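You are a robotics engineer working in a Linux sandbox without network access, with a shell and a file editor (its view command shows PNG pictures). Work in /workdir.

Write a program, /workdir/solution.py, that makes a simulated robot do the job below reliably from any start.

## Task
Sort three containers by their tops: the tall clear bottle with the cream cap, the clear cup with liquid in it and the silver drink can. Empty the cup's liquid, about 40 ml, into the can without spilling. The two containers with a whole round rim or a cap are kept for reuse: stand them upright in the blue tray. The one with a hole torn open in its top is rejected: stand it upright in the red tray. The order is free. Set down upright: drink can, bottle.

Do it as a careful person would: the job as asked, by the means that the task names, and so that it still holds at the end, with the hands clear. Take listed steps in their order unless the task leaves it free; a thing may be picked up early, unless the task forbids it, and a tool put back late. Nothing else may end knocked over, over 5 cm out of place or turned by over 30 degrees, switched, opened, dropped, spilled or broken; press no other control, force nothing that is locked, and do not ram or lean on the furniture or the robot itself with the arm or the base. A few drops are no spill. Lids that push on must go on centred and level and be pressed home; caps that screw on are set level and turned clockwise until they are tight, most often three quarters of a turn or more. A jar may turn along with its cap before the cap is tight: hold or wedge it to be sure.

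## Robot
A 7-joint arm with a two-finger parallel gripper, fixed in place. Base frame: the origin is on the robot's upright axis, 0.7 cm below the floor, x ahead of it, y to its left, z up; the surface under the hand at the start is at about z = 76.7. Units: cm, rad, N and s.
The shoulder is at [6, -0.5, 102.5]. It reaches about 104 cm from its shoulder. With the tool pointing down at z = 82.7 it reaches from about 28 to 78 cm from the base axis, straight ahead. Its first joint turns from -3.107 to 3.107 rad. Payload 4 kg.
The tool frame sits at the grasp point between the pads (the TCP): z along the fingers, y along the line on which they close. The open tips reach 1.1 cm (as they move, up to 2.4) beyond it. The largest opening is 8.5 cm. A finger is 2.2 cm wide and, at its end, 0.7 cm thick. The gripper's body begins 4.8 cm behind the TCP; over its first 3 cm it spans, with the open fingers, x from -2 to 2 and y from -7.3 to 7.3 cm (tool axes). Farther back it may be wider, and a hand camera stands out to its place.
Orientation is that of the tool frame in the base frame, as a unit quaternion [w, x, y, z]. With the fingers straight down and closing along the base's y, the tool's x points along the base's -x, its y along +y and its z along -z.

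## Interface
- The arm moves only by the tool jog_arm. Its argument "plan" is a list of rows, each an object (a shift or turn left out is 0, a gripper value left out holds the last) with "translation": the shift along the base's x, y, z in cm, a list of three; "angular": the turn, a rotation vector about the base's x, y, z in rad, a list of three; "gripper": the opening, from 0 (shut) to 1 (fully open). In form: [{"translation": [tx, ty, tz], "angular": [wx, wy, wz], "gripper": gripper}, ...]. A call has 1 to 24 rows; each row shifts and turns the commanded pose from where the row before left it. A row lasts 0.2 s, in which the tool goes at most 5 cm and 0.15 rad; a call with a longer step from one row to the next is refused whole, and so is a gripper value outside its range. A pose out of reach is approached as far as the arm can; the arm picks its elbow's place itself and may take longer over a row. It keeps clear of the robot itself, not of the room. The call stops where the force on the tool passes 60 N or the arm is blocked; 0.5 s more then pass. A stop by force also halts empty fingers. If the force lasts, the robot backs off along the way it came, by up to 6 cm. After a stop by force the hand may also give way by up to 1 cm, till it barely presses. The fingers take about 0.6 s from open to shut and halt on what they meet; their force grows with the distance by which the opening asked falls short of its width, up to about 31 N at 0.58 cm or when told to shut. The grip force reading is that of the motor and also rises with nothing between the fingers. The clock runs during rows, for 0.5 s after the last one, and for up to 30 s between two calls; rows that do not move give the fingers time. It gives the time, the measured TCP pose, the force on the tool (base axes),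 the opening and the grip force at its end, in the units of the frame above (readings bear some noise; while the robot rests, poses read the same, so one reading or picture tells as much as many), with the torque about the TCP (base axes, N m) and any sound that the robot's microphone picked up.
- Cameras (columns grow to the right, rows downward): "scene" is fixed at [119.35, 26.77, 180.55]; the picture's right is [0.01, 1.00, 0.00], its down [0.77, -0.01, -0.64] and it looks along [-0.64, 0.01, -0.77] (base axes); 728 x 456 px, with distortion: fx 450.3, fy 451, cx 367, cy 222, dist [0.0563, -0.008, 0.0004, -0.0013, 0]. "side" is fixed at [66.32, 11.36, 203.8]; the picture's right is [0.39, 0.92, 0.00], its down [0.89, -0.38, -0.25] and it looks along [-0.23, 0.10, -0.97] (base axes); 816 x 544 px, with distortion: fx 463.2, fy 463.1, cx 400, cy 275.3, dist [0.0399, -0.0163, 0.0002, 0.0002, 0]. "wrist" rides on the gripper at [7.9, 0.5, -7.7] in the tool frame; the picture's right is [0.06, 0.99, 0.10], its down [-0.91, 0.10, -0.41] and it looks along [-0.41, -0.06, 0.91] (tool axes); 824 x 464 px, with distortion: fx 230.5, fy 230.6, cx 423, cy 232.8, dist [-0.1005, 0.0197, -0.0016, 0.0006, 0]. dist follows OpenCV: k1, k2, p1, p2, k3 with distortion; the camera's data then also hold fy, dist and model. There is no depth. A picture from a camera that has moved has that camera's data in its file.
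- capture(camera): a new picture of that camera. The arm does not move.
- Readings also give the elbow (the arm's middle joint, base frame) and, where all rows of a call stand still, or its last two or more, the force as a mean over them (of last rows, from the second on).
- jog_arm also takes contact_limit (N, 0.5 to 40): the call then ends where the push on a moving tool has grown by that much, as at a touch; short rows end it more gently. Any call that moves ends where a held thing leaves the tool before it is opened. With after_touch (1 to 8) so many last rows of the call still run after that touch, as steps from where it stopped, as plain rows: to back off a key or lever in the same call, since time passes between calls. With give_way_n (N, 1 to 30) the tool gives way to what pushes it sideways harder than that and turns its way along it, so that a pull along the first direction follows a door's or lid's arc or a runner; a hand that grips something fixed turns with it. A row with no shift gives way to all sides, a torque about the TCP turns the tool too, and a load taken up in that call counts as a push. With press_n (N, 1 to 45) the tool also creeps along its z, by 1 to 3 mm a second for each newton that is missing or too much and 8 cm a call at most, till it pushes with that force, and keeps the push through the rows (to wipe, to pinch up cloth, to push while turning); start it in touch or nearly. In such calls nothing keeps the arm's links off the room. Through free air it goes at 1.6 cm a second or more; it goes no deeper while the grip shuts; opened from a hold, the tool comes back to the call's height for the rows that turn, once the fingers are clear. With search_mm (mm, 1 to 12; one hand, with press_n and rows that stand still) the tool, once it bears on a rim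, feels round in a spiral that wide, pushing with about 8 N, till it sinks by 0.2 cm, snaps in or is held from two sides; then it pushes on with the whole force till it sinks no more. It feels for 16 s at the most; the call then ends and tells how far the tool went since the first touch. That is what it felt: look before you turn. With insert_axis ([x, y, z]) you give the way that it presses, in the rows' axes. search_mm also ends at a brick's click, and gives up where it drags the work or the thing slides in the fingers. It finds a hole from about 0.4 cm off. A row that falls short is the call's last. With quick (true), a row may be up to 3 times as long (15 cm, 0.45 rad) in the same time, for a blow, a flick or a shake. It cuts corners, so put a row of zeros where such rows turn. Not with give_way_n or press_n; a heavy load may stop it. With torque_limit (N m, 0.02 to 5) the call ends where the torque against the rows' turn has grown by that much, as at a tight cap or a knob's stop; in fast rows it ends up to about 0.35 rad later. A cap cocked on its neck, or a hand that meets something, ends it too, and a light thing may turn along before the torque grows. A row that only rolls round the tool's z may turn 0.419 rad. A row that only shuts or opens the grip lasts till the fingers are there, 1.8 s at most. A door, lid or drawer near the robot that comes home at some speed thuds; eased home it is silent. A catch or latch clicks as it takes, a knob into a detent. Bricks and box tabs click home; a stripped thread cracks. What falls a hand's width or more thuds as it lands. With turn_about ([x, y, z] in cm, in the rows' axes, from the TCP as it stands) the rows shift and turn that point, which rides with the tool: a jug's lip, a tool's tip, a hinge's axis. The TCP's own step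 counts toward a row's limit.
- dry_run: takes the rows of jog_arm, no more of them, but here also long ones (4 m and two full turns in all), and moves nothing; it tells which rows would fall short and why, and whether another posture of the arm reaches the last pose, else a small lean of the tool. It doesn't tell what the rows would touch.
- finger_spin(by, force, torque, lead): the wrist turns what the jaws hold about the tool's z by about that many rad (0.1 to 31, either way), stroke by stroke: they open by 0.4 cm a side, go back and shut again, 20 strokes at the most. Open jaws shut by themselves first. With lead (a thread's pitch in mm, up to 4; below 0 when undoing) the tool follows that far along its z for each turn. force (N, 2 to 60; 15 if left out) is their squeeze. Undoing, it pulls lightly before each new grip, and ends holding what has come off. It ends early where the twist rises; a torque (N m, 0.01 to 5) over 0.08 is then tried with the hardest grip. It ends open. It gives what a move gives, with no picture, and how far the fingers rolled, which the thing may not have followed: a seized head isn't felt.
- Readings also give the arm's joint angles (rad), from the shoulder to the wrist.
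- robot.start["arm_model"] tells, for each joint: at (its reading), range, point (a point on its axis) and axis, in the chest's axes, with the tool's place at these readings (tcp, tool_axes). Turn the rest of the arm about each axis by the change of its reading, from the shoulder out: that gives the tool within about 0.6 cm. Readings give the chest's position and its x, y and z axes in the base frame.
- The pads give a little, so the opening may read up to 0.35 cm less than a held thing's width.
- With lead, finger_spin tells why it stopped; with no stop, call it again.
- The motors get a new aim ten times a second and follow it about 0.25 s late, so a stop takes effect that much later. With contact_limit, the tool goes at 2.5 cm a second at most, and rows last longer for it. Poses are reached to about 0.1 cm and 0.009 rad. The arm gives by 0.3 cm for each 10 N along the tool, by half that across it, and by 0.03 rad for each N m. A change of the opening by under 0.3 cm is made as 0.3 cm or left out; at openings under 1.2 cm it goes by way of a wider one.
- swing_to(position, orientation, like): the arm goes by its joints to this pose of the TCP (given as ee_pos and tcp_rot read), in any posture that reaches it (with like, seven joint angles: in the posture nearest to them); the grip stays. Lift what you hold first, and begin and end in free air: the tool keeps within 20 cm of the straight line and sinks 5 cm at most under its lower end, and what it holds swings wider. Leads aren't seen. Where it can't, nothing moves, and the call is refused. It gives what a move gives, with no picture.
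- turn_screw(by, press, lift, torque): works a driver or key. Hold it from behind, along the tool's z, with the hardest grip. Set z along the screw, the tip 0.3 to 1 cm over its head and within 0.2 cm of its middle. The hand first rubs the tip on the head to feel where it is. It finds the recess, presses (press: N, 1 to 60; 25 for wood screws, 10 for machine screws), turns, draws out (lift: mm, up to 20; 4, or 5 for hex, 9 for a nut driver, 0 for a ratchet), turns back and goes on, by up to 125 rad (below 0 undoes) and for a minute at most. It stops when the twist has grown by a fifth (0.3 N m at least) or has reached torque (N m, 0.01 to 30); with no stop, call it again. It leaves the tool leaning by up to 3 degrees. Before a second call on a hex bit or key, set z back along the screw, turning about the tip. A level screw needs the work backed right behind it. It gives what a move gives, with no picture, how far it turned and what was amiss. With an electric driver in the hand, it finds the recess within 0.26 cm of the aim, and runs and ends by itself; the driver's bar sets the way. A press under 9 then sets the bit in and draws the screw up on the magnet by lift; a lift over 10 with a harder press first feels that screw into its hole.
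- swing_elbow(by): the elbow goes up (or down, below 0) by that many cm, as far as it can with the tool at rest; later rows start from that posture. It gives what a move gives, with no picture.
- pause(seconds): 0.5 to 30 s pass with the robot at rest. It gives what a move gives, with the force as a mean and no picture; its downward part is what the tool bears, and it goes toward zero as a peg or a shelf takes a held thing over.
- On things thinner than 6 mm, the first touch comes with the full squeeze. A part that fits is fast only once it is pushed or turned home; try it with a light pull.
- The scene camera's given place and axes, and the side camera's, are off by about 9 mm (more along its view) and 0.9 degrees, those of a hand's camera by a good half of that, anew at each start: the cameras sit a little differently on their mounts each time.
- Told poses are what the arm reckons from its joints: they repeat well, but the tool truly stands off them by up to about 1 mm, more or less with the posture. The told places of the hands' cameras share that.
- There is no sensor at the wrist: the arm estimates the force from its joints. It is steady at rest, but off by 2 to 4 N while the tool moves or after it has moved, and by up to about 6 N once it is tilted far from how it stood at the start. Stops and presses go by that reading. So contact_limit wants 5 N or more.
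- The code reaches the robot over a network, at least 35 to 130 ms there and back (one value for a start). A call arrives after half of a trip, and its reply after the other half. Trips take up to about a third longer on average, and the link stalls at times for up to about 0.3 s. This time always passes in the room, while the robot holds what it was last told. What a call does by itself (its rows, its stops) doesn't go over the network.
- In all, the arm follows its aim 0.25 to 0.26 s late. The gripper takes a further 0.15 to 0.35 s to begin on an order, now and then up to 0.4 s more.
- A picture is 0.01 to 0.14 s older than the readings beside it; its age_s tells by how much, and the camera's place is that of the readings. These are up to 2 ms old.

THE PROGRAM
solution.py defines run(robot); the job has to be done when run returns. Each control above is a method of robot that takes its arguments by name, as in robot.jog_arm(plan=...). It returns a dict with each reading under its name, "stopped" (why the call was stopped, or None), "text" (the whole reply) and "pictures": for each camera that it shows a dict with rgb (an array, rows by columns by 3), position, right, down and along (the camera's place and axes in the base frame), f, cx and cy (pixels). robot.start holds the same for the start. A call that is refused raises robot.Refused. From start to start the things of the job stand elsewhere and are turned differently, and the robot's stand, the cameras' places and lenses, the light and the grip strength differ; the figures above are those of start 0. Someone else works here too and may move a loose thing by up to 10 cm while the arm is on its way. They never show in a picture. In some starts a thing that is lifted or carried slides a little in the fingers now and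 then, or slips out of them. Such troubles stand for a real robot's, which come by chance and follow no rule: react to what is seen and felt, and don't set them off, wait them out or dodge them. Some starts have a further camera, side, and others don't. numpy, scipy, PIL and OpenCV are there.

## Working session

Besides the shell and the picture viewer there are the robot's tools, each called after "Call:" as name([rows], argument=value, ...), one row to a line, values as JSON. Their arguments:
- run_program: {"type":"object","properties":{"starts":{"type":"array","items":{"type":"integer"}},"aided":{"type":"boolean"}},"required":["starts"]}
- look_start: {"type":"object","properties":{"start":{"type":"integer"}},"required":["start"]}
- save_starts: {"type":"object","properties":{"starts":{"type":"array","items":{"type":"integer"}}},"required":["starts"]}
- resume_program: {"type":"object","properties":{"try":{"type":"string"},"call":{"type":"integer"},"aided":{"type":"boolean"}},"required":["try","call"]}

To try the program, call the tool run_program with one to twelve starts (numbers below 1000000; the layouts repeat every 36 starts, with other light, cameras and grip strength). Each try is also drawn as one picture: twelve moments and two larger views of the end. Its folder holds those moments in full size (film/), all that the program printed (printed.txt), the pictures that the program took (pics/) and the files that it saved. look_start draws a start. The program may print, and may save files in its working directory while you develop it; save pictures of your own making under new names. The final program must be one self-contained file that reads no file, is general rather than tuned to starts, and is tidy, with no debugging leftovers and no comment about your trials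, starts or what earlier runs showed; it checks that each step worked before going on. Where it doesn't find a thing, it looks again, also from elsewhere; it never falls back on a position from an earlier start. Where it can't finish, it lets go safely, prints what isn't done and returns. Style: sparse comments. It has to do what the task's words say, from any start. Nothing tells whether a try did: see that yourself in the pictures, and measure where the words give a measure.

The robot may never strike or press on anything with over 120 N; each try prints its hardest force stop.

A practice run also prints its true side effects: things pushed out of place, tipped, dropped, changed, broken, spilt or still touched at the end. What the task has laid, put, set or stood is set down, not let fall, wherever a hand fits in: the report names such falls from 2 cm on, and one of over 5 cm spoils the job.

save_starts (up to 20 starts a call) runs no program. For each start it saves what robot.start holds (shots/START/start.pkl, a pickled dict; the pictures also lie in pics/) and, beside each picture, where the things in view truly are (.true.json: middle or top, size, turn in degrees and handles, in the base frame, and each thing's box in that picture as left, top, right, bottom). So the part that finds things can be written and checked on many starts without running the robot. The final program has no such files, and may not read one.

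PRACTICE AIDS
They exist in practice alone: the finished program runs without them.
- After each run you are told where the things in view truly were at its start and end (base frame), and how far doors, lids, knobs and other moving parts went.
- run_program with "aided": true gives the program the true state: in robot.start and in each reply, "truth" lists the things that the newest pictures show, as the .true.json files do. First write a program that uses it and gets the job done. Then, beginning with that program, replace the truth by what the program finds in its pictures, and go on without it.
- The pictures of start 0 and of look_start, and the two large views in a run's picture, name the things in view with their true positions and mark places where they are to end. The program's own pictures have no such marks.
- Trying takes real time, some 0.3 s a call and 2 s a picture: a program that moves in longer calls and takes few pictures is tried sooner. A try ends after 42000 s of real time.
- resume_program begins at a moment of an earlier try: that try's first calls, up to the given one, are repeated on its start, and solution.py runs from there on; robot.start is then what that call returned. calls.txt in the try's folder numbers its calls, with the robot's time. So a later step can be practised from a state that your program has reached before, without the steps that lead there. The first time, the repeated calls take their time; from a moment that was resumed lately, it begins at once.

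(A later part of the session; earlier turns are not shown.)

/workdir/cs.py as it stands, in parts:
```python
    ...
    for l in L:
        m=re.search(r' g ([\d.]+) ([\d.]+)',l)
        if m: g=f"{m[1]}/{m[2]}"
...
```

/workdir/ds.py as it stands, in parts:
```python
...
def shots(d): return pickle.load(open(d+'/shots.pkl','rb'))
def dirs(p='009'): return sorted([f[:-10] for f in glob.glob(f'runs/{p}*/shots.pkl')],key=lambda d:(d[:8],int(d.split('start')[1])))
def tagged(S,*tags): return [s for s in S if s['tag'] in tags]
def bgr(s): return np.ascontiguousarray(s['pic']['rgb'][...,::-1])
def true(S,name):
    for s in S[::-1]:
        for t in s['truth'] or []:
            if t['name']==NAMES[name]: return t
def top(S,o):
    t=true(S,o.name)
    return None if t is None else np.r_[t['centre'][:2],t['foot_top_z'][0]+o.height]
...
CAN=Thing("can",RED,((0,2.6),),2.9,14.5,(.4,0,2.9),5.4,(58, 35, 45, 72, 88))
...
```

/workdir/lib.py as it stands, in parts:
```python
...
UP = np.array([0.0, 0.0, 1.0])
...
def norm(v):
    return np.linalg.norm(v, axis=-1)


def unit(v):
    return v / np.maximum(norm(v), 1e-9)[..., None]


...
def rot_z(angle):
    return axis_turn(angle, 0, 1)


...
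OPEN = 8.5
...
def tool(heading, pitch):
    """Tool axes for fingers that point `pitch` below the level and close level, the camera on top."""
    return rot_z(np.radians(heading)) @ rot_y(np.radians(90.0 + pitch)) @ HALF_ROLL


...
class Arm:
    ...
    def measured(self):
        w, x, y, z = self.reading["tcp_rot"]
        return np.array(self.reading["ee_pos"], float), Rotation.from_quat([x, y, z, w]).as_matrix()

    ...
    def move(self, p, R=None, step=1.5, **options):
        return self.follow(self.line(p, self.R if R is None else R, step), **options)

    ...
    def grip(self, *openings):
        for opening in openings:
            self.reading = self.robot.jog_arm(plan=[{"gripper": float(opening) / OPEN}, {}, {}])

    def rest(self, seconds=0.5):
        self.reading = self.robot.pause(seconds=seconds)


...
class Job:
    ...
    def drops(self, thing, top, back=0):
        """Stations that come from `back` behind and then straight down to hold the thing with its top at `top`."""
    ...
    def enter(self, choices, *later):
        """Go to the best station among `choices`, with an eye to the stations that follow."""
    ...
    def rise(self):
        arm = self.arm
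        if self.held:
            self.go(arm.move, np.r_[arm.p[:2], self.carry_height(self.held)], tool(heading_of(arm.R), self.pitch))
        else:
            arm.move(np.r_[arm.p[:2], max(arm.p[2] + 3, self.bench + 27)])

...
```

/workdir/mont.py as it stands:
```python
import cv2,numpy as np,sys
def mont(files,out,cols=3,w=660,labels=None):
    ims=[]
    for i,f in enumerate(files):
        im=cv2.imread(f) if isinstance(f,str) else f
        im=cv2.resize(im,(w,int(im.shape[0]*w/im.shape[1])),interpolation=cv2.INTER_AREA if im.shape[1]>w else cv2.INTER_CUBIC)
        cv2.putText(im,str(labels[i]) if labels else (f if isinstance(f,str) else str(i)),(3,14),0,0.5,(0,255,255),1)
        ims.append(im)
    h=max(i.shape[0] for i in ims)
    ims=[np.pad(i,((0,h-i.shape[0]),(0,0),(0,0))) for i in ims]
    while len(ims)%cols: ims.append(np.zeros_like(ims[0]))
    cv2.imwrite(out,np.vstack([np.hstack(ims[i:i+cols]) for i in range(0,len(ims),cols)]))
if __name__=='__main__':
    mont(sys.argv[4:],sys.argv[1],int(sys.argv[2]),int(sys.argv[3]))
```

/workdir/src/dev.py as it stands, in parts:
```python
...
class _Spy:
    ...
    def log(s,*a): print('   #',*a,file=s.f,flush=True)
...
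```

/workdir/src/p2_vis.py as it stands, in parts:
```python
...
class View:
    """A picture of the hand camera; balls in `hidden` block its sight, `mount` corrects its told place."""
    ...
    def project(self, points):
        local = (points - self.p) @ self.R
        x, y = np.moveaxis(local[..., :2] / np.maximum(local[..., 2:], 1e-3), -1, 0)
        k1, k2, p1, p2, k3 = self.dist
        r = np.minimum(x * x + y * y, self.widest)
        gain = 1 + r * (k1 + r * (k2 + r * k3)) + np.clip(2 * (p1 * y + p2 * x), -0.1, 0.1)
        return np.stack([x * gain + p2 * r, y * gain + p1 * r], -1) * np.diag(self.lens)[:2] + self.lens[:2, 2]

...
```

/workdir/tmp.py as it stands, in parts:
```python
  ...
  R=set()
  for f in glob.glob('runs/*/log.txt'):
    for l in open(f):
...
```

```bash
cd /workdir && for f in runs/*/exp.txt; do echo $f; cut -c1-260 $f | head -9; done; sed -n '/^def run(robot)/,$p' runs/017_start0/solution.py | tail -22 | cut -c1-200
```

```text
runs/013_start0/exp.txt
dh-30 d3.25 a0: 5.58>5.63/0.1 5.55>5.52/0.1 5.52>5.52/0.1 5.49>5.52/0.1 5.46>5.52/0.0 5.43>5.48/1.1 | 5.48/1.2 up3.9 t0 press -0.38 touch dF-0.5 5.52/2.7
dh-15 d3.25 a-1: 5.58>5.48/0.6 5.55>5.61/0.5 5.49>5.52/1.7 | 5.48/0.0 up0.0 t0 press 0.16 touch dF1.9 5.48/0.5
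dh15 d3.25 a0.8: 5.40>5.43/0.9 | 5.43/1.2 up4.0 t0 press -0.87 free dF1.3 5.43/1.2
dh30 d2 a0: 5.46>5.43/0.3 5.37>5.43/1.2 | 5.43/1.7 up4.0 t0 press -0.88 free dF2.8 5.39/2.2
dh8 d3.25 a-0.5: 5.58>5.72/5.4 | 5.68/4.6 up4.0 t0 press -0.15 touch dF-0.3 5.68/4.9
dh0 d3.25 a0: 5.43>5.48/1.7 5.40>5.52/0.9 5.37>5.48/1.8 5.34>5.24/25.6 | 5.37/0.0 up0.0 t0 press -0.81 free dF-0.3 5.39/0.2
runs/013_start2/exp.txt
dh-30 d3.25 a0: 5.58>5.61/0.0 5.55>5.51/0.2 5.52>5.51/0.0 5.49>5.51/0.1 5.46>5.51/0.1 5.43>5.41/0.1 5.40>5.41/0.0 5.37>5.41/0.0 5.34>5.37/2.8 | 5.37/2.9 up4.0 t0 press -0.68 free dF3.1 5.37/4.1
dh-15 d3.25 a-1: 5.58>5.58/0.0S | 5.58/0.0 up0.0 t0 press -0.56 touch dF0.5 5.58/0.1
dh15 d3.25 a0.8: 5.13>5.13/0.4 | 5.0/0.1 up0.0 t0 press -0.88 free dF1.0 5.03/0.7
dh30 d2 a0: 5.49>5.51/0.4 5.16>5.17/1.4 | 5.17/1.8 up4.0 t0 press -0.96 free dF-0.2 5.17/1.2
dh8 d3.25 a-0.5: 5.58>5.64/0.3 5.16>5.17/1.5 | 5.17/0.1 up0.0 t0 press -0.01 touch dF2.0 5.17/0.0
dh0 d3.25 a0: 5.19>5.2/0.6 5.04>5.13/0.4 | 5.0/0.1 up0.0 t0 press -0.88 free dF0.1 5.0/0.5
runs/013_start3/exp.txt
dh-30 d3.25 a0: 5.58>5.61/0.0 5.55>5.61/0.1 5.52>5.52/0.1 5.49>5.52/0.1 5.46>5.52/0.1 5.43>5.44/0.3 5.40>5.44/0.9 | 5.44/0.1 up0.0 t0 press -0.86 free dF0.1 5.44/0.6
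dh-15 d3.25 a-1: 5.58>5.67/3.0 | 5.67/2.3 up4.0 t0 press -0.19 touch dF1.5 5.67/2.8
dh15 d3.25 a0.8: 5.25>5.27/1.4 | 5.27/1.6 up4.0 t0 press -0.36 touch dF0.5 5.27/1.8
dh30 d2 a0: 5.34>5.35/0.8 | 5.35/0.9 up4.0 t0 press -0.87 free dF0.1 5.35/0.7
dh8 d3.25 a-0.5: 5.46>5.44/0.7 5.34>5.4/1.8 | 5.31/0.1 up0.0 t0 press -0.35 touch dF-0.3 5.4/2.5
dh0 d3.25 a0: 5.19>5.21/0.3 5.13>5.17/1.2 5.10>5.17/0.9 5.07>5.17/2.1 5.04>5.12/3.9 5.01>4.68/24.7 | 5.08/0.1 up0.0 t0 press -0.85 free dF1.6 5.08/0.1
runs/013_start30/exp.txt
dh-30 d3.25 a0: 5.58>5.59/0.1 5.55>5.51/0.0 5.52>5.51/0.1 5.49>5.51/0.1 5.46>5.51/0.1 5.43>5.47/2.2 | 5.47/1.6 up4.0 t0 press -0.23 touch dF0.0 5.47/1.6
dh-15 d3.25 a-1: 5.58>5.62/0.3 5.55>5.55/0.9 | 5.55/0.0 up0.0 t0 press 0.21 touch dF1.3 5.55/0.2
dh15 d3.25 a0.8: 5.46>5.43/0.9 | 5.43/0.4 up4.0 t0 press -0.93 free dF0.1 5.43/0.1
dh30 d2 a0: 5.46>5.43/0.6 5.43>5.47/0.5 5.40>5.47/0.6 5.37>5.43/2.5 | 5.43/2.4 up4.0 t0 press -0.48 touch dF0.3 5.43/2.8
dh8 d3.25 a-0.5: 5.58>5.62/2.1 | 5.59/0.1 up0.0 t0 press -0.89 free dF-1.3 5.59/0.1
dh0 d3.25 a0: 5.43>5.47/2.2 5.40>5.47/1.1 5.37>5.43/3.0 5.34>5.43/4.0 5.31>5.43/5.6 5.28>5.43/5.8 5.25>5.4/6.2 5.22>5.28/0.0S | 5.28/0.0 up0.0 t0 press -0.87 free dF2.1 5.28/0.2
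runs/014_start2/exp.txt
rel161: 5.6>5.64/0.0 5.5>5.58/0.0 5.4>5.44/1.0 | 5.44/0.5 up1.0 t0 press -0.30 touch 5.44/0.5
rel170: 5.6>5.64/0.0 5.5>5.58/0.1 5.4>5.44/1.2 | 5.44/0.9 up1.0 t0 press -0.83 free 5.47/2.1
rel-179: 5.6>5.64/0.1 5.5>5.51/0.1 5.4>5.44/0.0(up0.0) 5.3>5.37/0.9 | 5.37/0.4 up1.0 t0 press -0.75 free 5.37/1.1
rel-169: 5.6>5.64/0.1 5.5>5.51/0.2 5.4>5.47/1.4 | 5.47/1.5 up1.1 t0 press -0.37 touch 5.47/1.8
rel-159: 5.6>5.64/0.3 5.5>5.51/0.0 5.4>5.44/0.5(up0.0) 5.3>5.37/2.1 | 5.37/2.1 up1.0 t0 press -0.26 touch 5.37/2.0
rel-147: 5.6>5.64/0.7 | 5.64/0.1 up0.0 t0 press -0.86 free 5.64/0.1
rel-137: 5.6>5.64/0.0 5.5>5.51/0.1 5.4>5.44/1.5 | 5.44/0.9 up1.0 t0 press -0.85 free 5.44/2.0
rel-126: 5.6>5.64/0.1 5.5>5.51/0.1 5.4>5.41/0.0(up0.0) 5.3>5.37/1.9 | 5.37/1.4 up0.9 t0 press -0.21 touch 5.37/1.6
rel-117: 5.6>5.64/0.0 5.5>5.51/0.0 5.4>5.44/1.6 | 5.44/1.9 up0.9 t0 press 0.19 touch 5.44/1.7
runs/015_start3/exp.txt
rel163: 5.6>5.61/0.0 5.5>5.48/0.1 5.4>5.44/1.0 | 5.44/1.6 up1.0 t0 press -0.55 touch 5.44/1.6
rel173: 5.6>5.65/0.1 5.5>5.52/0.0 5.4>5.44/0.7 | 5.44/0.6 up1.0 t0 press -0.90 free 5.44/0.2
rel-174: 5.6>5.65/0.0 5.5>5.52/0.1 5.4>5.44/0.0(up0.0) 5.3>5.4/1.9 | 5.4/2.5 up1.0 t0 press -0.76 free 5.4/2.1
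rel-166: 5.6>5.61/0.0 5.5>5.48/0.0 5.4>5.44/1.9 | 5.44/2.3 up1.0 t0 press -0.68 free 5.48/3.1
rel-156: 5.6>5.65/0.0 5.5>5.52/0.1 5.4>5.44/0.1(up0.0) 5.3>5.35/0.8 | 5.35/1.1 up1.0 t0 press -0.84 free 5.35/1.6
rel-145: 5.6>5.65/0.1 5.5>5.52/0.0 5.4>5.48/1.5 | 5.48/0.8 up1.0 t0 press -0.80 free 5.48/1.8
rel-136: 5.6>5.65/0.1 5.5>5.52/0.0 5.4>5.48/1.1 | 5.44/0.9 up0.9 t0 press -0.75 free 5.48/0.7
rel-125: 5.6>5.65/0.0 5.5>5.52/0.0 5.4>5.44/0.2(up0.0) 5.3>5.35/1.5 | 5.35/1.3 up1.0 t0 press -0.82 free 5.35/1.6
rel-117: 5.6>5.65/0.0 5.5>5.52/0.0 5.4>5.48/1.1 | 5.48/0.8 up1.0 t0 press -0.79 free 5.48/2.1
runs/016_start4/exp.txt
rel54: 5.6>5.64/0.2 5.5>5.53/0.0 5.4>5.44/0.3(up0.0) 5.3>5.36/0.3(up1.1) 5.2>5.17/6.1 | 5.17/5.9 up1.0 t0 press 0.00 touch 5.17/7.2
rel64: 5.6>5.59/0.1 5.5>5.53/0.0 5.4>5.41/0.0(up0.0) 5.3>5.36/1.3 | 5.36/0.9 up1.0 t0 press -0.20 touch 5.36/0.9
rel74: 5.6>5.64/0.0 5.5>5.53/0.1 5.4>5.44/0.1(up0.0) 5.3>5.32/0.4(up0.0) 5.2>5.24/1.2 | 5.24/0.8 up1.0 t1 press -0.26 touch 5.24/1.0
rel84: 5.6>5.64/0.0 5.5>5.56/0.4 5.4>5.44/0.6(up0.0) 5.3>5.36/1.1 | 5.36/0.8 up1.0 t1 press -0.69 touch 5.36/0.7
rel94: 5.6>5.64/0.1 5.5>5.53/0.0 5.4>5.44/0.4(up0.0) 5.3>5.36/0.9 | 5.36/1.2 up1.0 t1 press -0.53 touch 5.36/1.2
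rel104: 5.6>5.64/0.1 5.5>5.53/0.4 5.4>5.44/0.3(up0.0) 5.3>5.36/0.1(up1.0) 5.2>5.29/1.5 | 5.29/1.2 up1.0 t1 press -0.59 touch 5.29/1.9
rel114: 5.6>5.64/0.0 5.5>5.53/0.1 5.4>5.44/1.3 | 5.44/1.1 up0.9 t0 press -0.29 touch 5.44/0.9
rel124: 5.6>5.64/0.0 5.5>5.53/0.1 5.4>5.44/0.5(up0.0) 5.3>5.36/1.1 | 5.36/1.5 up1.0 t0 press -0.32 touch 5.36/1.1
rel134: 5.6>5.64/0.1 5.5>5.53/0.0 5.4>5.44/1.0 | 5.44/0.5 up1.0 t0 press -0.76 free 5.44/1.4
runs/017_start0/exp.txt
rel-152: 5.6>5.63/0.0 5.5>5.52/0.2 5.4>5.43/0.0(up0.0) 5.3>5.37/1.2 | 5.37/0.7 up1.0 t0 press -0.81 free 5.37/1.4
rel-144: 5.6>5.63/0.1 5.5>5.52/0.0 5.4>5.48/0.6(up1.0) 5.3>5.68/0.0S | 5.28/0.1 up0.0 t0 press -0.84 free 5.28/0.2
rel-134: 5.6>5.61/0.1 5.5>5.48/0.1 5.4>5.39/0.1(up0.0) 5.3>5.28/0.1(up0.0) 5.2>5.19/0.1(up0.0) 5.1>5.08/0.1(up0.0) | 5.08/0.1 up0.0 t0 press -0.85 free 5.08/0.1
rel-123: 5.6>5.63/0.0 5.5>5.52/0.0 5.4>5.43/0.1(up0.0) 5.3>5.32/0.2(up0.0) 5.2>5.24/0.1(up0.0) 5.1>5.13/0.1(up0.0) | 5.13/0.0 up0.0 t0 press -0.84 free 5.13/0.0
rel-115: 5.6>5.63/0.0 5.5>5.52/0.0 5.4>5.43/0.0(up0.0) 5.3>5.32/0.1(up0.0) 5.2>5.24/0.0(up0.0) 5.1>5.17/0.9 | 5.17/1.2 up1.0 t0 press -0.81 free 5.19/1.5
rel-105: 5.6>5.63/0.0 5.5>5.52/0.0 5.4>5.43/0.1(up0.0) 5.3>5.32/0.1(up0.0) 5.2>5.24/0.1(up0.0) 5.1>5.13/0.1(up0.0) | 5.13/0.0 up0.0 t0 press -0.82 free 5.17/1.2
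rel-95: 5.6>5.63/0.1 5.5>5.52/0.0 5.4>5.43/0.0(up0.0) 5.3>5.32/0.0(up0.0) 5.2>5.28/1.6 | 5.28/0.9 up1.0 t0 press -0.87 free 5.28/1.3
rel-88: 5.6>5.63/0.1 5.5>5.52/0.0 5.4>5.43/0.0(up0.0) 5.3>5.37/0.7 | 5.37/0.5 up1.0 t0 press -0.81 free 5.37/0.9
rel-78: 5.6>5.63/0.1 5.5>5.52/0.0 5.4>5.43/0.1(up0.0) 5.3>5.32/0.0(up0.0) 5.2>5.28/0.0(up0.1) 5.1>5.08/0.0S | 5.08/0.1 up0.0 t0 press 0.20 touch 5.08/0.1
runs/018_start0/exp.txt
p15 a-2.0 True: 5.5>5.52/0.2 5.4>5.43/0.1 5.3>5.37/1.0 5.2>6.16/0.0S | 5.17/0.1 up0.0 t0 a-1.6 press -0.90 free 5.17/0.0
p15 a-2.5 False: 5.5>5.57/0.0 5.4>5.43/0.1 5.3>5.37/0.0 5.2>5.24/0.0 5.1>5.24/0.0 5.0>4.95/0.1 4.9>4.95/0.1 4.8>4.95/0.0 4.7>4.8/4.4 | 4.84/3.0 up0.0 t0 a-2.1 press 2.22 touch 4.84/4.1
p15 a-1.5 True: 5.5>5.48/0.1 5.4>5.39/0.1 5.3>5.28/0.0 5.2>5.19/0.0 5.1>5.08/0.1 5.0>4.99/0.1 4.9>4.95/1.1 4.8>4.8/0.1S | 4.8/0.0 up0.0 t0 a-1.4 press -0.87 free 4.8/0.0
p15 a-3 False: 5.5>5.52/0.2 5.4>5.43/0.2 5.3>5.32/0.0 5.2>5.24/0.0 5.1>5.13/0.0 5.0>5.04/0.1 4.9>4.93/0.1 4.8>4.8/0.0 4.7>4.73/0.1 4.6>4.64/0.4 | 4.6/0.0 up0.0 t0 a-1.1 press -0.84 free 4.64/0.0
p15 a-1.0 True: 5.5>5.52/0.0 5.4>5.43/0.1 5.3>5.32/0.0 5.2>5.24/0.0 5.1>5.13/0.0 5.0>5.04/0.3 4.9>4.93/0.1 4.8>4.84/0.1 4.7>4.73/0.1 4.6>4.64/0.2 | 4.64/0.1 up0.0 t0 a-1.0 press -0.87 free 4.64/0.0
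runs/018_start39/exp.txt
p15 a-2.0 True: 5.5>5.52/0.0 5.4>5.4/0.2 5.3>5.4/2.3 | 5.4/1.9 up1.0 t0 a-1.6 press -0.82 free 5.4/2.9
p15 a-2.5 False: 5.5>5.57/0.0 5.4>5.45/0.1 5.3>5.4/2.5 | 5.4/3.2 up-0.5 t1 a-2.3 press 2.48 touch 5.35/0.0
p15 a-1.5 True: 5.5>5.52/0.1 5.4>5.45/0.1 5.3>5.4/2.1 | 5.4/1.5 up1.0 t0 a-1.5 press -0.82 free 5.4/2.5
p15 a-3 False: 5.6>5.64/0.3 5.5>5.59/2.3 | 5.59/2.6 up-0.3 t1 a-2.4 press 2.86 touch 5.57/0.3
p15 a-1.0 True: 5.5>5.52/0.0 5.4>5.45/0.1 5.3>5.4/2.4 | 5.4/2.3 up1.0 t0 a-1.0 press -0.82 free 5.45/2.5
runs/018_start5/exp.txt
p15 a-2.0 True: 5.5>5.5/0.1 5.4>5.41/0.0 5.3>5.38/0.6 5.2>5.31/0.7 5.1>5.31/3.7 | 5.31/3.4 up0.9 t2 a-1.8 press -0.05 touch 5.31/3.7
p15 a-2.5 False: 5.5>5.5/0.1 5.4>5.44/0.3 5.3>5.38/0.3 5.2>5.31/3.4 | 5.18/0.7 up0.0 t1 a-1.8 press 2.10 touch 5.25/1.3
p15 a-1.5 True: 5.5>5.5/0.1 5.4>5.41/0.0 5.3>5.38/1.0 5.2>5.31/1.8 | 5.31/1.5 up1.0 t0 a-1.4 press -0.08 touch 5.31/1.7
p15 a-3 False: 6.0>6.02/0.6 5.9>5.95/1.2 5.8>5.95/2.2 | 5.92/1.9 up-0.5 t1 a-2.8 press 2.78 touch 5.82/0.1
p15 a-1.0 True: 5.5>5.5/0.1 5.4>5.44/0.0 5.3>5.31/0.0 5.2>5.25/0.5 5.1>5.25/3.9 | 5.25/3.2 up0.9 t1 a-1.0 press -0.31 touch 5.25/3.0
        h=st.heading+dh
        low=can.top-2.2*UP-0.3*level(h)
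        if not np.isfinite(job.crowding([(low,tool(h,st.pitch))],OPEN,can)): continue
        arm.move(low+8*UP,tool(h,st.pitch));arm.move(low,step=1)
        arm.grip(6.3)
        line=f"rel{wrap(h-t['yaw']):.0f}:"
        for o in np.arange(5.6,5.05,-0.1):
            arm.grip(o+0.31);arm.grip(o);a=arm.reading
            line+=f" {o:.1f}>{a['grip_width']}/{a['grip_force']}"+('S' if a['stopped'] else '')
            if a['stopped'] or a['grip_force']>=0.7: break
            if o<5.45:
                arm.move(low+1*UP,step=.5);t=tr(robot.capture(camera='wrist'));line+=f"(up{t['foot_top_z'][0]-job.bench:.1f})";arm.move(low,step=.5)
        arm.move(low+1*UP,step=.5)
        r=robot.jog_arm(plan=[{'translation':[0,0,z]} for z in (2,-2,2,-2,2,-2,0)]);arm.rest(5)
        t=tr(robot.capture(camera='wrist'))
        line+=f" | {r['grip_width']}/{r['grip_force']} up{t['foot_top_z'][0]-job.bench:.1f} t{t['tilt']}"+('S' if r['stopped'] else '')
        arm.p,arm.R=arm.measured()
        ok=arm.follow([(low+z*UP,arm.R) for z in np.linspace(0.8,-0.8,12)],contact_limit=6)
        line+=f" press {arm.reading['ee_pos'][2]-low[2]:.2f} {'free' if ok else 'touch'} {arm.reading['grip_width']}/{arm.squeeze}"
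        print(line,file=F,flush=True)
        arm.grip(6.2);arm.grip(OPEN);arm.move(low+8*UP)
    job.rise()
```

```bash
cd /workdir && python - <<'E'
from ds import *
import re
for d in dirs('019')+dirs('02'):
    L=open(d+'/log.txt').read()
    try:
        a=L[L.index('capture approach cup'):L.index('capture line_up')];g=re.findall(r' g ([\d.]+) ([\d.]+)',a)
        b=L[L.index('capture approach bottle'):];h=re.findall(r' g ([\d.]+) ([\d.]+)',b)
        print(d[14:],'/'.join(g[3]),'/'.join(h[3]),end=' | ')
    except Exception as e: pass
S=shots('runs/022_start27');print(true(S,'can'))
ims=[]
for s in S:
    if s['tag'] in('survey','line_up','inspect cup','place cup','approach cup') and true([s],'can'):
        v=View(s['pic'],[],S[-1]['mount']);t=top([s],CAN);u=v.project(t-3*UP);dist=norm(v.p-t);h=int(230*7/dist)+4
        if h<u[0]<824-h and h<u[1]<464-h: ims.append((unit(v.p-t)[2]+dist/60,cv2.resize(bgr(s)[int(u[1])-h:int(u[1])+h,int(u[0])-h:int(u[0])+h],(400,400),interpolation=cv2.INTER_CUBIC)))
ims=[i for _,i in sorted(ims,key=lambda x:x[0])][:2]
s=tagged(S,'ease_on can')[6];ims.append(cv2.resize(bgr(s)[150:450,260:560],(400,400),interpolation=cv2.INTER_CUBIC))
cv2.imwrite('v_can2.png',np.hstack(ims))
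E
```

```text
0 6.84/26.3 3.17/29.8 | 2 6.94/85.6 3.2/67.8 | 3 6.93/39.7 3.19/39.2 | 4 6.83/43.0 3.16/43.0 | 8 6.93/34.1 3.15/27.0 | 30 6.88/36.9 3.19/37.0 | 6 6.88/22.8 3.2/25.7 | 9 6.88/26.3 3.19/26.9 | 10 6.92/51.1 3.21/46.8 | 11 6.8/45.8 3.2/59.9 | 12 6.77/18.4 3.2/18.2 | 14 6.91/19.0 3.2/18.9 | 15 6.83/49.5 3.15/50.9 | 16 6.89/16.5 3.17/15.5 | 17 6.83/62.9 3.16/73.3 | 19 6.88/38.1 3.16/38.8 | 20 6.87/33.0 3.16/25.4 | 21 6.8/28.2 3.19/35.5 | 22 6.96/45.1 3.2/42.5 | 23 6.85/55.6 3.21/56.3 | 24 6.91/18.5 3.17/19.5 | 25 6.83/17.5 3.19/17.8 | 26 6.93/23.3 3.17/22.9 | 27 6.88/22.4 3.16/22.7 | 28 6.79/20.0 3.2/21.7 | 29 6.91/85.5 3.16/72.8 | 31 6.93/33.2 3.19/33.8 | 32 6.93/38.8 3.15/39.4 | 33 6.96/29.8 3.21/24.0 | 34 6.76/21.3 3.16/25.6 | 35 6.84/18.9 3.2/18.8 | {'name': 'empty drink can', 'centre': [41.0, 64.4, 84.6], 'size': [5.8, 5.7, 14.6], 'yaw': 69.0, 'tilt': 0, 'foot_top_z': [77.3, 91.9]}
```

View /workdir/v_can2.png

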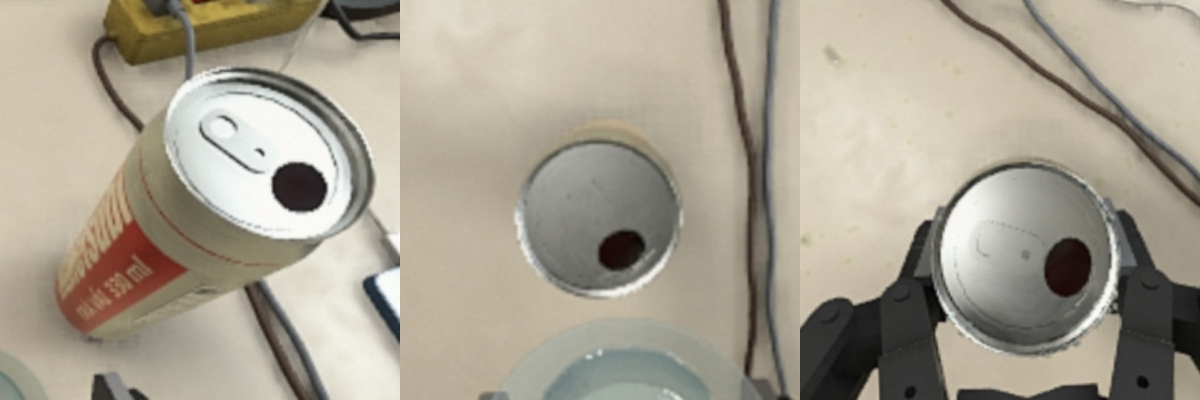

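```bash
cd /workdir && cat > src/exp_head.py <<'E'


def setup(robot):
    job=Job(robot)
    N={'alcohol dipping cup':job.cup,'empty drink can':job.can,'alcohol bottle':job.bottle,'blue sorting tray':job.trays[0],'red sorting tray':job.trays[1]}
    job.arm.move(job.arm.p+np.array([-5,0,10]))
    for c in robot.start['pictures']:
      for t in robot.capture(camera=c)['truth']:
        o=N.get(t['name'])
        if o is not None:
            o.top=np.r_[t['centre'][:2],t['foot_top_z'][0]+o.height]
            if isinstance(o,Tray): o.heading=t['yaw']+90;job.bench=t['foot_top_z'][0]
    def tr(name='empty drink can'):
        for t in robot.capture(camera='wrist')['truth']:
            if t['name']==name: return t
    def rd():
        a=job.arm.reading
        return f"{a['grip_width']}/{a['grip_force']}"+('S' if a['stopped'] else '')
    F=open('exp.txt','w')
    def out(*a,**k): print(*a,file=F,flush=True,**k)
    return job,job.arm,tr,rd,out
E
cat > src/exp3.py <<'E'
def run(robot):
    job,arm,tr,rd,out=setup(robot)
    cup,can=job.cup,job.can
    st=job.enter(job.drops(cup,cup.top));arm.move(st.poses[-1][0])
    for o in (6.8,):
      for dh in np.arange(-12,12.1,1.0):
        h=st.heading+dh
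        arm.move(cup.top-rot_z(np.radians(h))@cup.seat,tool(h,st.pitch))
        arm.grip(o+.4);arm.grip(o);a=rd();arm.rest(3);b=rd();arm.grip(o+.8)
        out(f'{dh:.0f}:',a,b,end=' | ')
      out()
    arm.grip(OPEN);job.rise()
    can.pitches=(90,);can.seat=(0,0,2.5)
    st=job.enter(job.drops(can,can.top));arm.move(st.poses[-1][0])
    arm.grip(6.0)
    r=robot.finger_spin(by=-0.5,force=2,lead=-1);out(r['text']);out(tr())
    arm.reading=r;arm.p,arm.R=arm.measured()
    arm.rest(2);out(rd())
    arm.move(arm.p+UP);out(rd(),tr())
    arm.move(st.poses[-1][0]);arm.grip(OPEN);job.rise()
E
cat lib.py src/exp_head.py src/exp3.py > solution.py
```

```text
(no output)
```

Call:
run_program(starts=[27,29], aided=true)

```text
start 27: the program ran to its end; ended at 273 s after 149 calls; force stops 0; side effects: drink can broken; picture: runs/023_start27/film.png
truly, at the start (base frame, cm): alcohol dipping cup middle [34.9, -9.6, 79.9], turned 88.0 degrees; empty drink can middle [44.8, -5.8, 84.2], turned 22.0 degrees; blue sorting tray middle [49.8, 32.3, 78.9], turned 64.0 degrees; red sorting tray middle [41.3, 64.3, 78.9], turned 86.0 degrees; alcohol bottle middle [89.5, 9.0, 86.5], turned -162.0 degrees; grey heating plate plug middle [58.2, 11.9, 80.1], turned -6.0 degrees; power strip switch middle [62.3, 11.5, 79.8], turned to -11.0 degrees (shut -11.0, open 11.0)
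truly, at the end (base frame, cm): alcohol dipping cup middle [35.1, -9.6, 79.9], turned 87.0 degrees; empty drink can middle [44.8, -5.8, 84.2], turned 50.0 degrees; blue sorting tray middle [49.8, 32.3, 78.9], turned 64.0 degrees; red sorting tray middle [41.3, 64.3, 78.9], turned 86.0 degrees; alcohol bottle middle [89.5, 9.0, 86.5], turned -162.0 degrees; grey heating plate cord middle [56.0, -14.4, 77.7]; white charging lead middle [64.0, 2.3, 81.1]; grey heating plate plug middle [58.2, 11.9, 80.1], turned -6.0 degrees; white charging plug middle [63.9, -10.8, 77.3], turned 80.0 degrees; grey USB plug middle [66.0, 11.1, 84.2], turned -6.0 degrees; power strip switch middle [62.3, 11.5, 79.8], turned to -11.0 degrees (shut -11.0, open 11.0); blue test phone middle [63.2, -18.5, 77.3], turned 84.0 degrees; white phone charger middle [66.0, 11.1, 81.2], turned -6.0 degrees; yellow power strip middle [63.8, 11.3, 78.3], turned -6.0 degrees; brown power strip cord middle [50.9, -31.8, 77.5]; black iron plug middle [69.6, 10.7, 80.1], turned -6.0 degrees
truly, parts that move: power strip switch turns from -11 (shut) to 11 (open) degrees: -11 at the start, -11 to -11 on the way, -11 at the end; heating plate switch turns from -11 (shut) to 11 (open) degrees: -11 at the start, -11 to -11 on the way, -11 at the end

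start 29: the program ran to its end; ended at 271 s after 147 calls; force stops 0; side effects: drink can broken; picture: runs/023_start29/film.png
truly, at the start (base frame, cm): alcohol dipping cup middle [46.0, -4.9, 79.3], turned 119.0 degrees; empty drink can middle [30.4, 4.7, 83.5], turned -161.0 degrees; blue sorting tray middle [38.7, 39.0, 78.2], turned 89.0 degrees; red sorting tray middle [31.6, 60.7, 78.2], turned -162.0 degrees; alcohol bottle middle [87.4, 23.2, 85.8], turned -154.0 degrees; grey heating plate plug middle [56.0, 21.8, 79.4], turned 2.0 degrees; grey USB plug middle [63.8, 22.1, 83.5], turned 2.0 degrees; power strip switch middle [60.1, 21.9, 79.1], turned to -11.0 degrees (shut -11.0, open 11.0); white phone charger middle [63.8, 22.1, 80.5], turned 2.0 degrees; white charging lead middle [63.0, 13.3, 80.4]; yellow power strip middle [61.6, 22.0, 77.6], turned 2.0 degrees; black iron plug middle [67.4, 22.2, 79.4], turned 2.0 degrees
truly, at the end (base frame, cm): alcohol dipping cup middle [46.2, -4.8, 79.3], turned 119.0 degrees; empty drink can middle [30.5, 4.8, 83.5], turned -162.0 degrees; blue sorting tray middle [38.7, 39.0, 78.2], turned 89.0 degrees; red sorting tray middle [31.6, 60.7, 78.2], turned -162.0 degrees; alcohol bottle middle [87.4, 23.2, 85.8], turned -154.0 degrees; grey heating plate plug middle [56.0, 21.8, 79.4], turned 2.0 degrees; grey heating plate cord middle [57.5, -4.6, 77.0]; white charging lead middle [63.0, 13.3, 80.4]; power strip switch middle [60.1, 21.9, 79.1], turned to -11.0 degrees (shut -11.0, open 11.0); grey USB plug middle [63.8, 22.1, 83.5], turned 2.0 degrees; white charging plug middle [64.8, 0.2, 76.6], turned 89.0 degrees; white phone charger middle [63.8, 22.1, 80.5], turned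 2.0 degrees; yellow power strip middle [61.6, 22.0, 77.6], turned 2.0 degrees; brown power strip cord middle [54.4, -22.5, 76.9]
truly, parts that move: power strip switch turns from -11 (shut) to 11 (open) degrees: -11 at the start, -11 to -11 on the way, -11 at the end; heating plate switch turns from -11 (shut) to 11 (open) degrees: -11 at the start, -11 to -11 on the way, -11 at the end
```

```bash
cd /workdir && cat runs/023*/exp.txt | grep -v '^joint\|^elbow\|^chest\|^tcp\|^torque'
```

```text
-12: 6.92/2.1 6.92/1.8 | -11: 6.88/2.4 6.88/2.3 | -10: 6.88/0.5 6.88/0.1 | -9: 6.88/1.9 6.88/1.5 | -8: 6.88/0.5 6.88/0.1 | -7: 6.88/0.0 6.88/0.0 | -6: 6.88/0.0 6.88/0.0 | -5: 6.88/0.1 6.88/0.1 | -4: 6.88/0.0 6.88/0.1 | -3: 6.88/0.0 6.88/0.0 | -2: 6.88/0.0 6.88/0.1 | -1: 6.88/0.1 6.88/0.0 | 0: 6.84/0.1 6.84/0.0 | 1: 6.84/0.0 6.84/0.0 | 2: 6.88/0.3 6.88/0.5 | 3: 6.84/0.0 6.84/0.1 | 4: 6.88/0.1 6.88/0.1 | 5: 6.84/0.0 6.84/0.1 | 6: 6.88/0.5 6.88/0.1 | 7: 6.88/0.1 6.88/0.2 | 8: 6.88/0.1 6.88/0.0 | 9: 6.88/2.0 6.88/2.5 | 10: 6.88/0.9 6.88/0.8 | 11: 6.88/2.7 6.88/2.6 | 12: 6.92/0.3 6.92/0.9 | 
t: 263.7
ee_pos: [44.77, -5.81, 89.35]
force: [1.3, 1.4, 2.4]
mean force: [1.17, 1.31, 2.47]
grip_width: 5.4
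grip_force: 0.1
heard: crack
fingers rolled: -0.506
strokes: 1
{'name': 'empty drink can', 'centre': [44.8, -5.8, 84.2], 'size': [5.8, 5.7, 14.6], 'yaw': 50.0, 'tilt': 0, 'foot_top_z': [76.9, 91.5]}
5.4/0.0
5.4/0.1 {'name': 'empty drink can', 'centre': [44.8, -5.8, 84.2], 'size': [5.8, 5.7, 14.6], 'yaw': 50.0, 'tilt': 0, 'foot_top_z': [76.9, 91.5]}
-12: 6.85/1.3 6.85/1.1 | -11: 6.85/0.0 6.85/0.1 | -10: 6.85/0.0 6.85/0.0 | -9: 6.85/0.1 6.85/0.0 | -8: 6.85/0.0 6.85/0.1 | -7: 6.85/0.0 6.85/0.2 | -6: 6.85/0.4 6.85/0.1 | -5: 6.85/0.0 6.85/0.0 | -4: 6.85/0.0 6.85/0.1 | -3: 6.79/0.0 6.79/0.2 | -2: 6.79/0.0 6.85/0.0 | -1: 6.79/0.1 6.85/0.0 | 0: 6.79/0.0 6.79/0.0 | 1: 6.85/0.4 6.85/0.6 | 2: 6.85/0.7 6.85/1.0 | 3: 6.85/1.1 6.85/0.7 | 4: 6.88/0.9 6.88/1.2 | 5: 6.88/0.7 6.88/0.9 | 6: 6.88/0.7 6.88/1.0 | 7: 6.91/5.2 6.91/5.7 | 8: 6.91/3.2 6.91/2.8 | 9: 6.88/5.5 6.88/6.1 | 10: 6.88/2.1 6.88/2.5 | 11: 6.88/0.5 6.88/0.3 | 12: 6.88/4.4 6.88/4.9 | 
t: 260.6
ee_pos: [30.27, 4.7, 88.42]
force: [-1.0, 1.5, 3.1]
mean force: [-0.28, 1.5, 2.44]
grip_width: 2.85
grip_force: 87.0
heard: crack
fingers rolled: 0.0
strokes: 0
stopped: the grip shut on nothing
{'name': 'empty drink can', 'centre': [30.3, 4.8, 83.5], 'size': [5.8, 5.7, 14.6], 'yaw': -162.0, 'tilt': 0, 'foot_top_z': [76.2, 90.8]}
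2.64/88.5
2.64/52.5 {'name': 'empty drink can', 'centre': [30.3, 4.8, 84.4], 'size': [5.8, 5.7, 14.6], 'yaw': -162.0, 'tilt': 0, 'foot_top_z': [77.1, 91.7]}
```

```bash
cd /workdir && grep -H "heard" runs/0[12]*/log.txt | sed -E 's/ q \[[^]]*\]//; s/; the commanded.*NOTE//; s/\[[-0-9., ]*\] F \[[^]]*\]//; s/runs.//; s/.log.txt//' | cut -c1-170 | tail -30
cat > src/exp3.py <<'E'
def run(robot):
    job,arm,tr,rd,out=setup(robot)
    cup,can=job.cup,job.can
    st=job.enter(job.drops(cup,cup.top));arm.move(st.poses[-1][0])
    for dh in np.arange(-12,12.1,1.5):
        h=st.heading+dh
        arm.move(cup.top-rot_z(np.radians(h))@cup.seat,tool(h,st.pitch))
        for o in (6.9,6.8,6.7,6.6):
          arm.grip(o+.4);t=arm.reading['t'];arm.grip(o);a=rd();t=arm.reading['t']-t;arm.rest(3);b=rd()
          if o<6.9: out(f'{o}:',a,b,f'({t:.1f})',end=' | ')
          if arm.squeeze>12: break
        arm.grip(7.5);out()
    arm.grip(OPEN);job.rise()
E
cat lib.py src/exp_head.py src/exp3.py > solution.py
```

```text
010_start3:136 jog_arm 314.1  g 5.4 0.1 STOP stopped in row 3: the held thing left the tool ['heard: crack', 'stopped in row 3: the held thing left the tool; the commande
022_start27:171 jog_arm 338.9  g 5.4 0.2 STOP stopped in row 3: the held thing left the tool ['heard: crack', 'stopped in row 3: the held thing left the tool; the command
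022_start29:174 jog_arm 370.6  g 5.42 0.1  NOTE ['heard: thud']
022_start35:201 jog_arm 389.1  g 6.24 0.1 STOP stopped in row 3: the held thing left the tool ['heard: crack', 'stopped in row 3: the held thing left the tool; the comman
```

Call:
run_program(starts=[27,29], aided=true)

```text
start 27: the program ran to its end; ended at 439 s after 228 calls; force stops 0; side effects: none; picture: runs/024_start27/film.png
truly, at the start (base frame, cm): alcohol dipping cup middle [34.9, -9.6, 79.9], turned 88.0 degrees; empty drink can middle [44.8, -5.8, 84.2], turned 22.0 degrees; blue sorting tray middle [49.8, 32.3, 78.9], turned 64.0 degrees; red sorting tray middle [41.3, 64.3, 78.9], turned 86.0 degrees; alcohol bottle middle [89.5, 9.0, 86.5], turned -162.0 degrees; grey heating plate plug middle [58.2, 11.9, 80.1], turned -6.0 degrees; power strip switch middle [62.3, 11.5, 79.8], turned to -11.0 degrees (shut -11.0, open 11.0)
truly, at the end (base frame, cm): alcohol dipping cup middle [34.8, -9.7, 79.9], turned 91.0 degrees; empty drink can middle [44.8, -5.8, 84.2], turned 22.0 degrees; blue sorting tray middle [49.8, 32.3, 78.9], turned 64.0 degrees; red sorting tray middle [41.3, 64.3, 78.9], turned 86.0 degrees; alcohol bottle middle [89.5, 9.0, 86.5], turned -162.0 degrees; grey heating plate cord middle [56.0, -14.4, 77.7]; brown power strip cord middle [50.9, -31.8, 77.5]; white charging lead middle [64.0, 2.3, 81.1]; grey heating plate plug middle [58.2, 11.9, 80.1], turned -6.0 degrees; white charging plug middle [63.9, -10.8, 77.3], turned 80.0 degrees; blue test phone middle [63.2, -18.5, 77.3], turned 84.0 degrees; power strip switch middle [62.3, 11.5, 79.8], turned to -11.0 degrees (shut -11.0, open 11.0); grey USB plug middle [66.0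, 11.1, 84.2], turned -6.0 degrees; white phone charger middle [66.0, 11.1, 81.2], turned -6.0 degrees; heating plate switch middle [57.1, -39.7, 81.8], turned to -11.0 degrees (shut -11.0, open 11.0); yellow power strip middle [63.8, 11.3, 78.3], turned -6.0 degrees
truly, parts that move: power strip switch turns from -11 (shut) to 11 (open) degrees: -11 at the start, -11 to -11 on the way, -11 at the end; heating plate switch turns from -11 (shut) to 11 (open) degrees: -11 at the start, -11 to -11 on the way, -11 at the end

start 29: the program ran to its end; ended at 486 s after 242 calls; force stops 0; side effects: none; picture: runs/024_start29/film.png
truly, at the start (base frame, cm): alcohol dipping cup middle [46.0, -4.9, 79.3], turned 119.0 degrees; empty drink can middle [30.4, 4.7, 83.5], turned -161.0 degrees; blue sorting tray middle [38.7, 39.0, 78.2], turned 89.0 degrees; red sorting tray middle [31.6, 60.7, 78.2], turned -162.0 degrees; alcohol bottle middle [87.4, 23.2, 85.8], turned -154.0 degrees; grey heating plate plug middle [56.0, 21.8, 79.4], turned 2.0 degrees; grey USB plug middle [63.8, 22.1, 83.5], turned 2.0 degrees; power strip switch middle [60.1, 21.9, 79.1], turned to -11.0 degrees (shut -11.0, open 11.0); white phone charger middle [63.8, 22.1, 80.5], turned 2.0 degrees; white charging lead middle [63.0, 13.3, 80.4]; yellow power strip middle [61.6, 22.0, 77.6], turned 2.0 degrees; black iron plug middle [67.4, 22.2, 79.4], turned 2.0 degrees
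truly, at the end (base frame, cm): alcohol dipping cup middle [45.9, -4.8, 79.3], turned 127.0 degrees; empty drink can middle [30.4, 4.7, 83.5], turned -161.0 degrees; blue sorting tray middle [38.7, 39.0, 78.2], turned 89.0 degrees; red sorting tray middle [31.6, 60.7, 78.2], turned -162.0 degrees; alcohol bottle middle [87.4, 23.2, 85.8], turned -154.0 degrees; grey heating plate cord middle [57.5, -4.6, 77.0]; blue test phone middle [65.1, -7.6, 76.6], turned 92.0 degrees; white charging plug middle [64.8, 0.2, 76.6], turned 89.0 degrees; brown power strip cord middle [54.4, -22.5, 76.9]; white charging lead middle [63.0, 13.3, 80.4]; grey heating plate plug middle [56.0, 21.8, 79.4], turned 2.0 degrees; clear screw pot middle [72.0, -3.8, 77.7], turned -88.0 degrees; heating plate switch middle [62.0, -29.4, 81.1], turned to -11.0 degrees (shut -11.0, open 11.0); grey USB plug middle [63.8, 22.1, 83.5], turned 2.0 degrees; power strip switch middle [60.1, 21.9, 79.1], turned to -11.0 degrees (shut -11.0, open 11.0); white cleaning dish middle [73.3, -13.8, 78.0], turned -88.0 degrees
truly, parts that move: power strip switch turns from -11 (shut) to 11 (open) degrees: -11 at the start, -11 to -11 on the way, -11 at the end; heating plate switch turns from -11 (shut) to 11 (open) degrees: -11 at the start, -11 to -11 on the way, -11 at the end
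```

```bash
cd /workdir && tail -n 30 runs/024*/exp.txt
```

```text
==> runs/024_start27/exp.txt <==
6.8: 6.92/1.4 6.92/1.7 (1.3) | 6.7: 6.92/17.7 6.92/17.8 (1.7) | 
6.8: 6.88/2.2 6.88/2.3 (1.1) | 6.7: 6.88/18.2 6.88/18.0 (1.7) | 
6.8: 6.88/1.9 6.88/1.4 (1.1) | 6.7: 6.88/17.8 6.88/18.2 (1.7) | 
6.8: 6.84/1.0 6.84/1.1 (1.1) | 6.7: 6.88/18.5 6.88/18.3 (1.4) | 
6.8: 6.8/0.3 6.8/0.2 (1.1) | 6.7: 6.8/2.2 6.8/2.5 (1.2) | 6.6: 6.84/15.7 6.84/16.3 (2.3) | 
6.8: 6.84/0.0 6.84/0.1 (1.4) | 6.7: 6.76/0.0 6.76/0.1 (1.6) | 6.6: 6.8/18.4 6.8/18.2 (1.3) | 
6.8: 6.8/0.2 6.8/0.2 (1.1) | 6.7: 6.72/1.3 6.72/1.1 (1.2) | 6.6: 6.72/2.3 6.72/2.0 (1.3) | 
6.8: 6.8/0.9 6.8/0.2 (1.2) | 6.7: 6.76/0.1 6.76/0.5 (1.1) | 6.6: 6.76/28.5 6.76/27.6 (1.7) | 
6.8: 6.84/0.1 6.84/0.1 (1.3) | 6.7: 6.76/0.1 6.76/0.2 (1.3) | 6.6: 6.76/17.7 6.76/18.5 (1.8) | 
6.8: 6.76/0.1 6.76/0.0 (1.2) | 6.7: 6.76/1.8 6.76/1.9 (1.1) | 6.6: 6.8/17.8 6.8/17.7 (1.5) | 
6.8: 6.8/0.2 6.8/0.3 (1.1) | 6.7: 6.8/1.2 6.8/2.3 (1.2) | 6.6: 6.84/16.3 6.84/16.8 (1.7) | 
6.8: 6.84/0.2 6.84/0.4 (1.4) | 6.7: 6.8/1.2 6.8/0.9 (1.5) | 6.6: 6.84/18.7 6.84/17.7 (1.4) | 
6.8: 6.88/0.5 6.88/0.2 (1.3) | 6.7: 6.84/3.5 6.84/3.3 (1.4) | 6.6: 6.84/16.4 6.84/16.2 (2.3) | 
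6.8: 6.88/0.6 6.88/0.3 (1.4) | 6.7: 6.84/3.6 6.84/3.8 (1.4) | 6.6: 6.88/16.4 6.88/16.3 (1.7) | 
6.8: 6.84/1.4 6.84/1.1 (1.1) | 6.7: 6.88/18.1 6.88/18.3 (1.6) | 
6.8: 6.84/0.4 6.84/1.1 (1.1) | 6.7: 6.88/17.7 6.88/18.3 (1.8) | 
6.8: 6.88/1.7 6.88/1.5 (1.1) | 6.7: 6.92/18.1 6.92/18.2 (1.8) | 

==> runs/024_start29/exp.txt <==
6.8: 6.85/1.1 6.85/1.2 (1.2) | 6.7: 6.85/5.1 6.85/5.3 (1.5) | 6.6: 6.88/16.0 6.88/16.1 (1.7) | 
6.8: 6.79/0.0 6.79/0.1 (1.2) | 6.7: 6.79/3.8 6.79/4.4 (1.4) | 6.6: 6.79/23.4 6.79/23.7 (1.8) | 
6.8: 6.79/0.1 6.79/0.1 (1.3) | 6.7: 6.76/1.5 6.76/0.9 (1.2) | 6.6: 6.76/5.7 6.76/6.2 (1.5) | 
6.8: 6.79/0.4 6.79/0.0 (1.2) | 6.7: 6.73/0.8 6.73/0.6 (1.2) | 6.6: 6.73/4.9 6.73/5.5 (1.5) | 
6.8: 6.79/0.0 6.79/0.1 (1.3) | 6.7: 6.73/2.3 6.73/2.1 (1.2) | 6.6: 6.73/5.0 6.73/6.1 (1.3) | 
6.8: 6.76/0.0 6.76/0.0 (1.2) | 6.7: 6.76/2.7 6.76/2.5 (1.3) | 6.6: 6.76/7.4 6.76/6.8 (1.2) | 
6.8: 6.79/0.2 6.79/0.1 (1.2) | 6.7: 6.76/3.9 6.76/3.8 (1.4) | 6.6: 6.79/22.4 6.79/22.2 (1.8) | 
6.8: 6.79/0.0 6.79/0.0 (1.3) | 6.7: 6.79/4.0 6.79/3.8 (1.3) | 6.6: 6.85/23.4 6.85/23.5 (1.4) | 
6.8: 6.79/0.1 6.79/0.1 (1.3) | 6.7: 6.79/3.6 6.79/3.6 (1.3) | 6.6: 6.79/22.7 6.79/22.8 (1.7) | 
6.8: 6.79/0.1 6.79/0.1 (1.2) | 6.7: 6.79/3.8 6.79/4.2 (1.2) | 6.6: 6.85/23.5 6.85/23.8 (1.4) | 
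6.8: 6.85/0.0 6.85/0.0 (1.6) | 6.7: 6.79/3.8 6.79/4.3 (1.7) | 6.6: 6.85/15.2 6.85/15.4 (1.5) | 
6.8: 6.88/0.0 6.88/0.0 (1.7) | 6.7: 6.79/4.8S 6.79/5.2 (2.2) | 6.6: 6.85/23.8 6.85/23.6 (1.8) | 
6.8: 6.85/0.1 6.85/0.0 (1.7) | 6.7: 6.85/4.5 6.85/4.0 (1.6) | 6.6: 6.85/15.2 6.85/15.6 (1.7) | 
6.8: 6.85/2.8 6.85/2.7 (1.3) | 6.7: 6.85/6.1 6.85/6.3 (1.2) | 6.6: 6.88/15.8 6.88/15.8 (1.9) | 
6.8: 6.88/0.0 6.88/0.1 (1.5) | 6.7: 7.69/0.1 6.85/4.5 (2.2) | 6.6: 6.85/15.3 6.85/15.8 (1.7) | 
6.8: 6.88/0.0 6.88/0.1 (1.6) | 6.7: 6.88/21.9 6.88/22.3 (1.6) | 
6.8: 6.88/4.5 6.88/4.3 (1.2) | 6.7: 6.88/23.1 6.88/22.9 (1.4) | 
```

```bash
cd /workdir && cat > src/exp3.py <<'E'
def run(robot):
    job,arm,tr,rd,out=setup(robot)
    cup,can=job.cup,job.can
    def jog(*rows,**k):
        t=arm.reading['t'];arm.reading=robot.jog_arm(plan=list(rows),**k);return rd()+f"({arm.reading['t']-t:.1f})"+(' CRACK' if 'crack' in arm.reading['text'] else '')
    st=job.enter(job.drops(cup,cup.top));arm.move(st.poses[-1][0])
    for o in (6.6,6.5,6.6):
        arm.grip(7.1);out('A',jog(dict(gripper=o/8.5,translation=[0,0,.02]),dict(translation=[0,0,-.02])),end=' ');arm.rest(3);out(rd(),end=' | ')
        arm.grip(7.1);out('A1',jog(dict(gripper=o/8.5,translation=[0,0,.01])),end=' ');arm.rest(.5);out(rd(),end=' | ')
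        arm.grip(7.1);out('plain',jog(dict(gripper=o/8.5)),end=' ');arm.rest(3);out(rd(),end=' | ')
        arm.grip(7.1);out('cl',jog(dict(gripper=o/8.5),{},{},contact_limit=20),end=' ');arm.rest(3);out(rd(),end=' | ')
        out('reopen',jog(dict(gripper=(o+.2)/8.5),{},{}))
    arm.grip(OPEN);job.rise()
    st=job.enter(job.drops(can,can.top));off=st.poses[-1][0]-can.top
    for o in (5.5,5.4,5.3,5.2):
        arm.move(can.top+off+7*UP);t=tr();low=np.r_[t['centre'][:2],can.top[2]]+off
        arm.move(low+6*UP);arm.grip(o);out('W',o,end=': ')
        for z in np.arange(5.2,-0.1,-0.4):
            ok=arm.move(low+z*UP,step=.2,contact_limit=12);out(f"{z:.1f} {rd()} F{arm.reading['force'][2]:.0f}"+(' CRACK' if 'crack' in arm.reading['text'] else ''),end='|')
            if not ok: break
        else:
            arm.move(low+1.5*UP);arm.rest(3);t=tr();out('lift',rd(),round(t['foot_top_z'][0]-job.bench,1),t['tilt'],end='');arm.move(low)
        out();arm.grip(7)
    arm.grip(OPEN);job.rise()
E
cat lib.py src/exp_head.py src/exp3.py > solution.py
```

```text
(no output)
```

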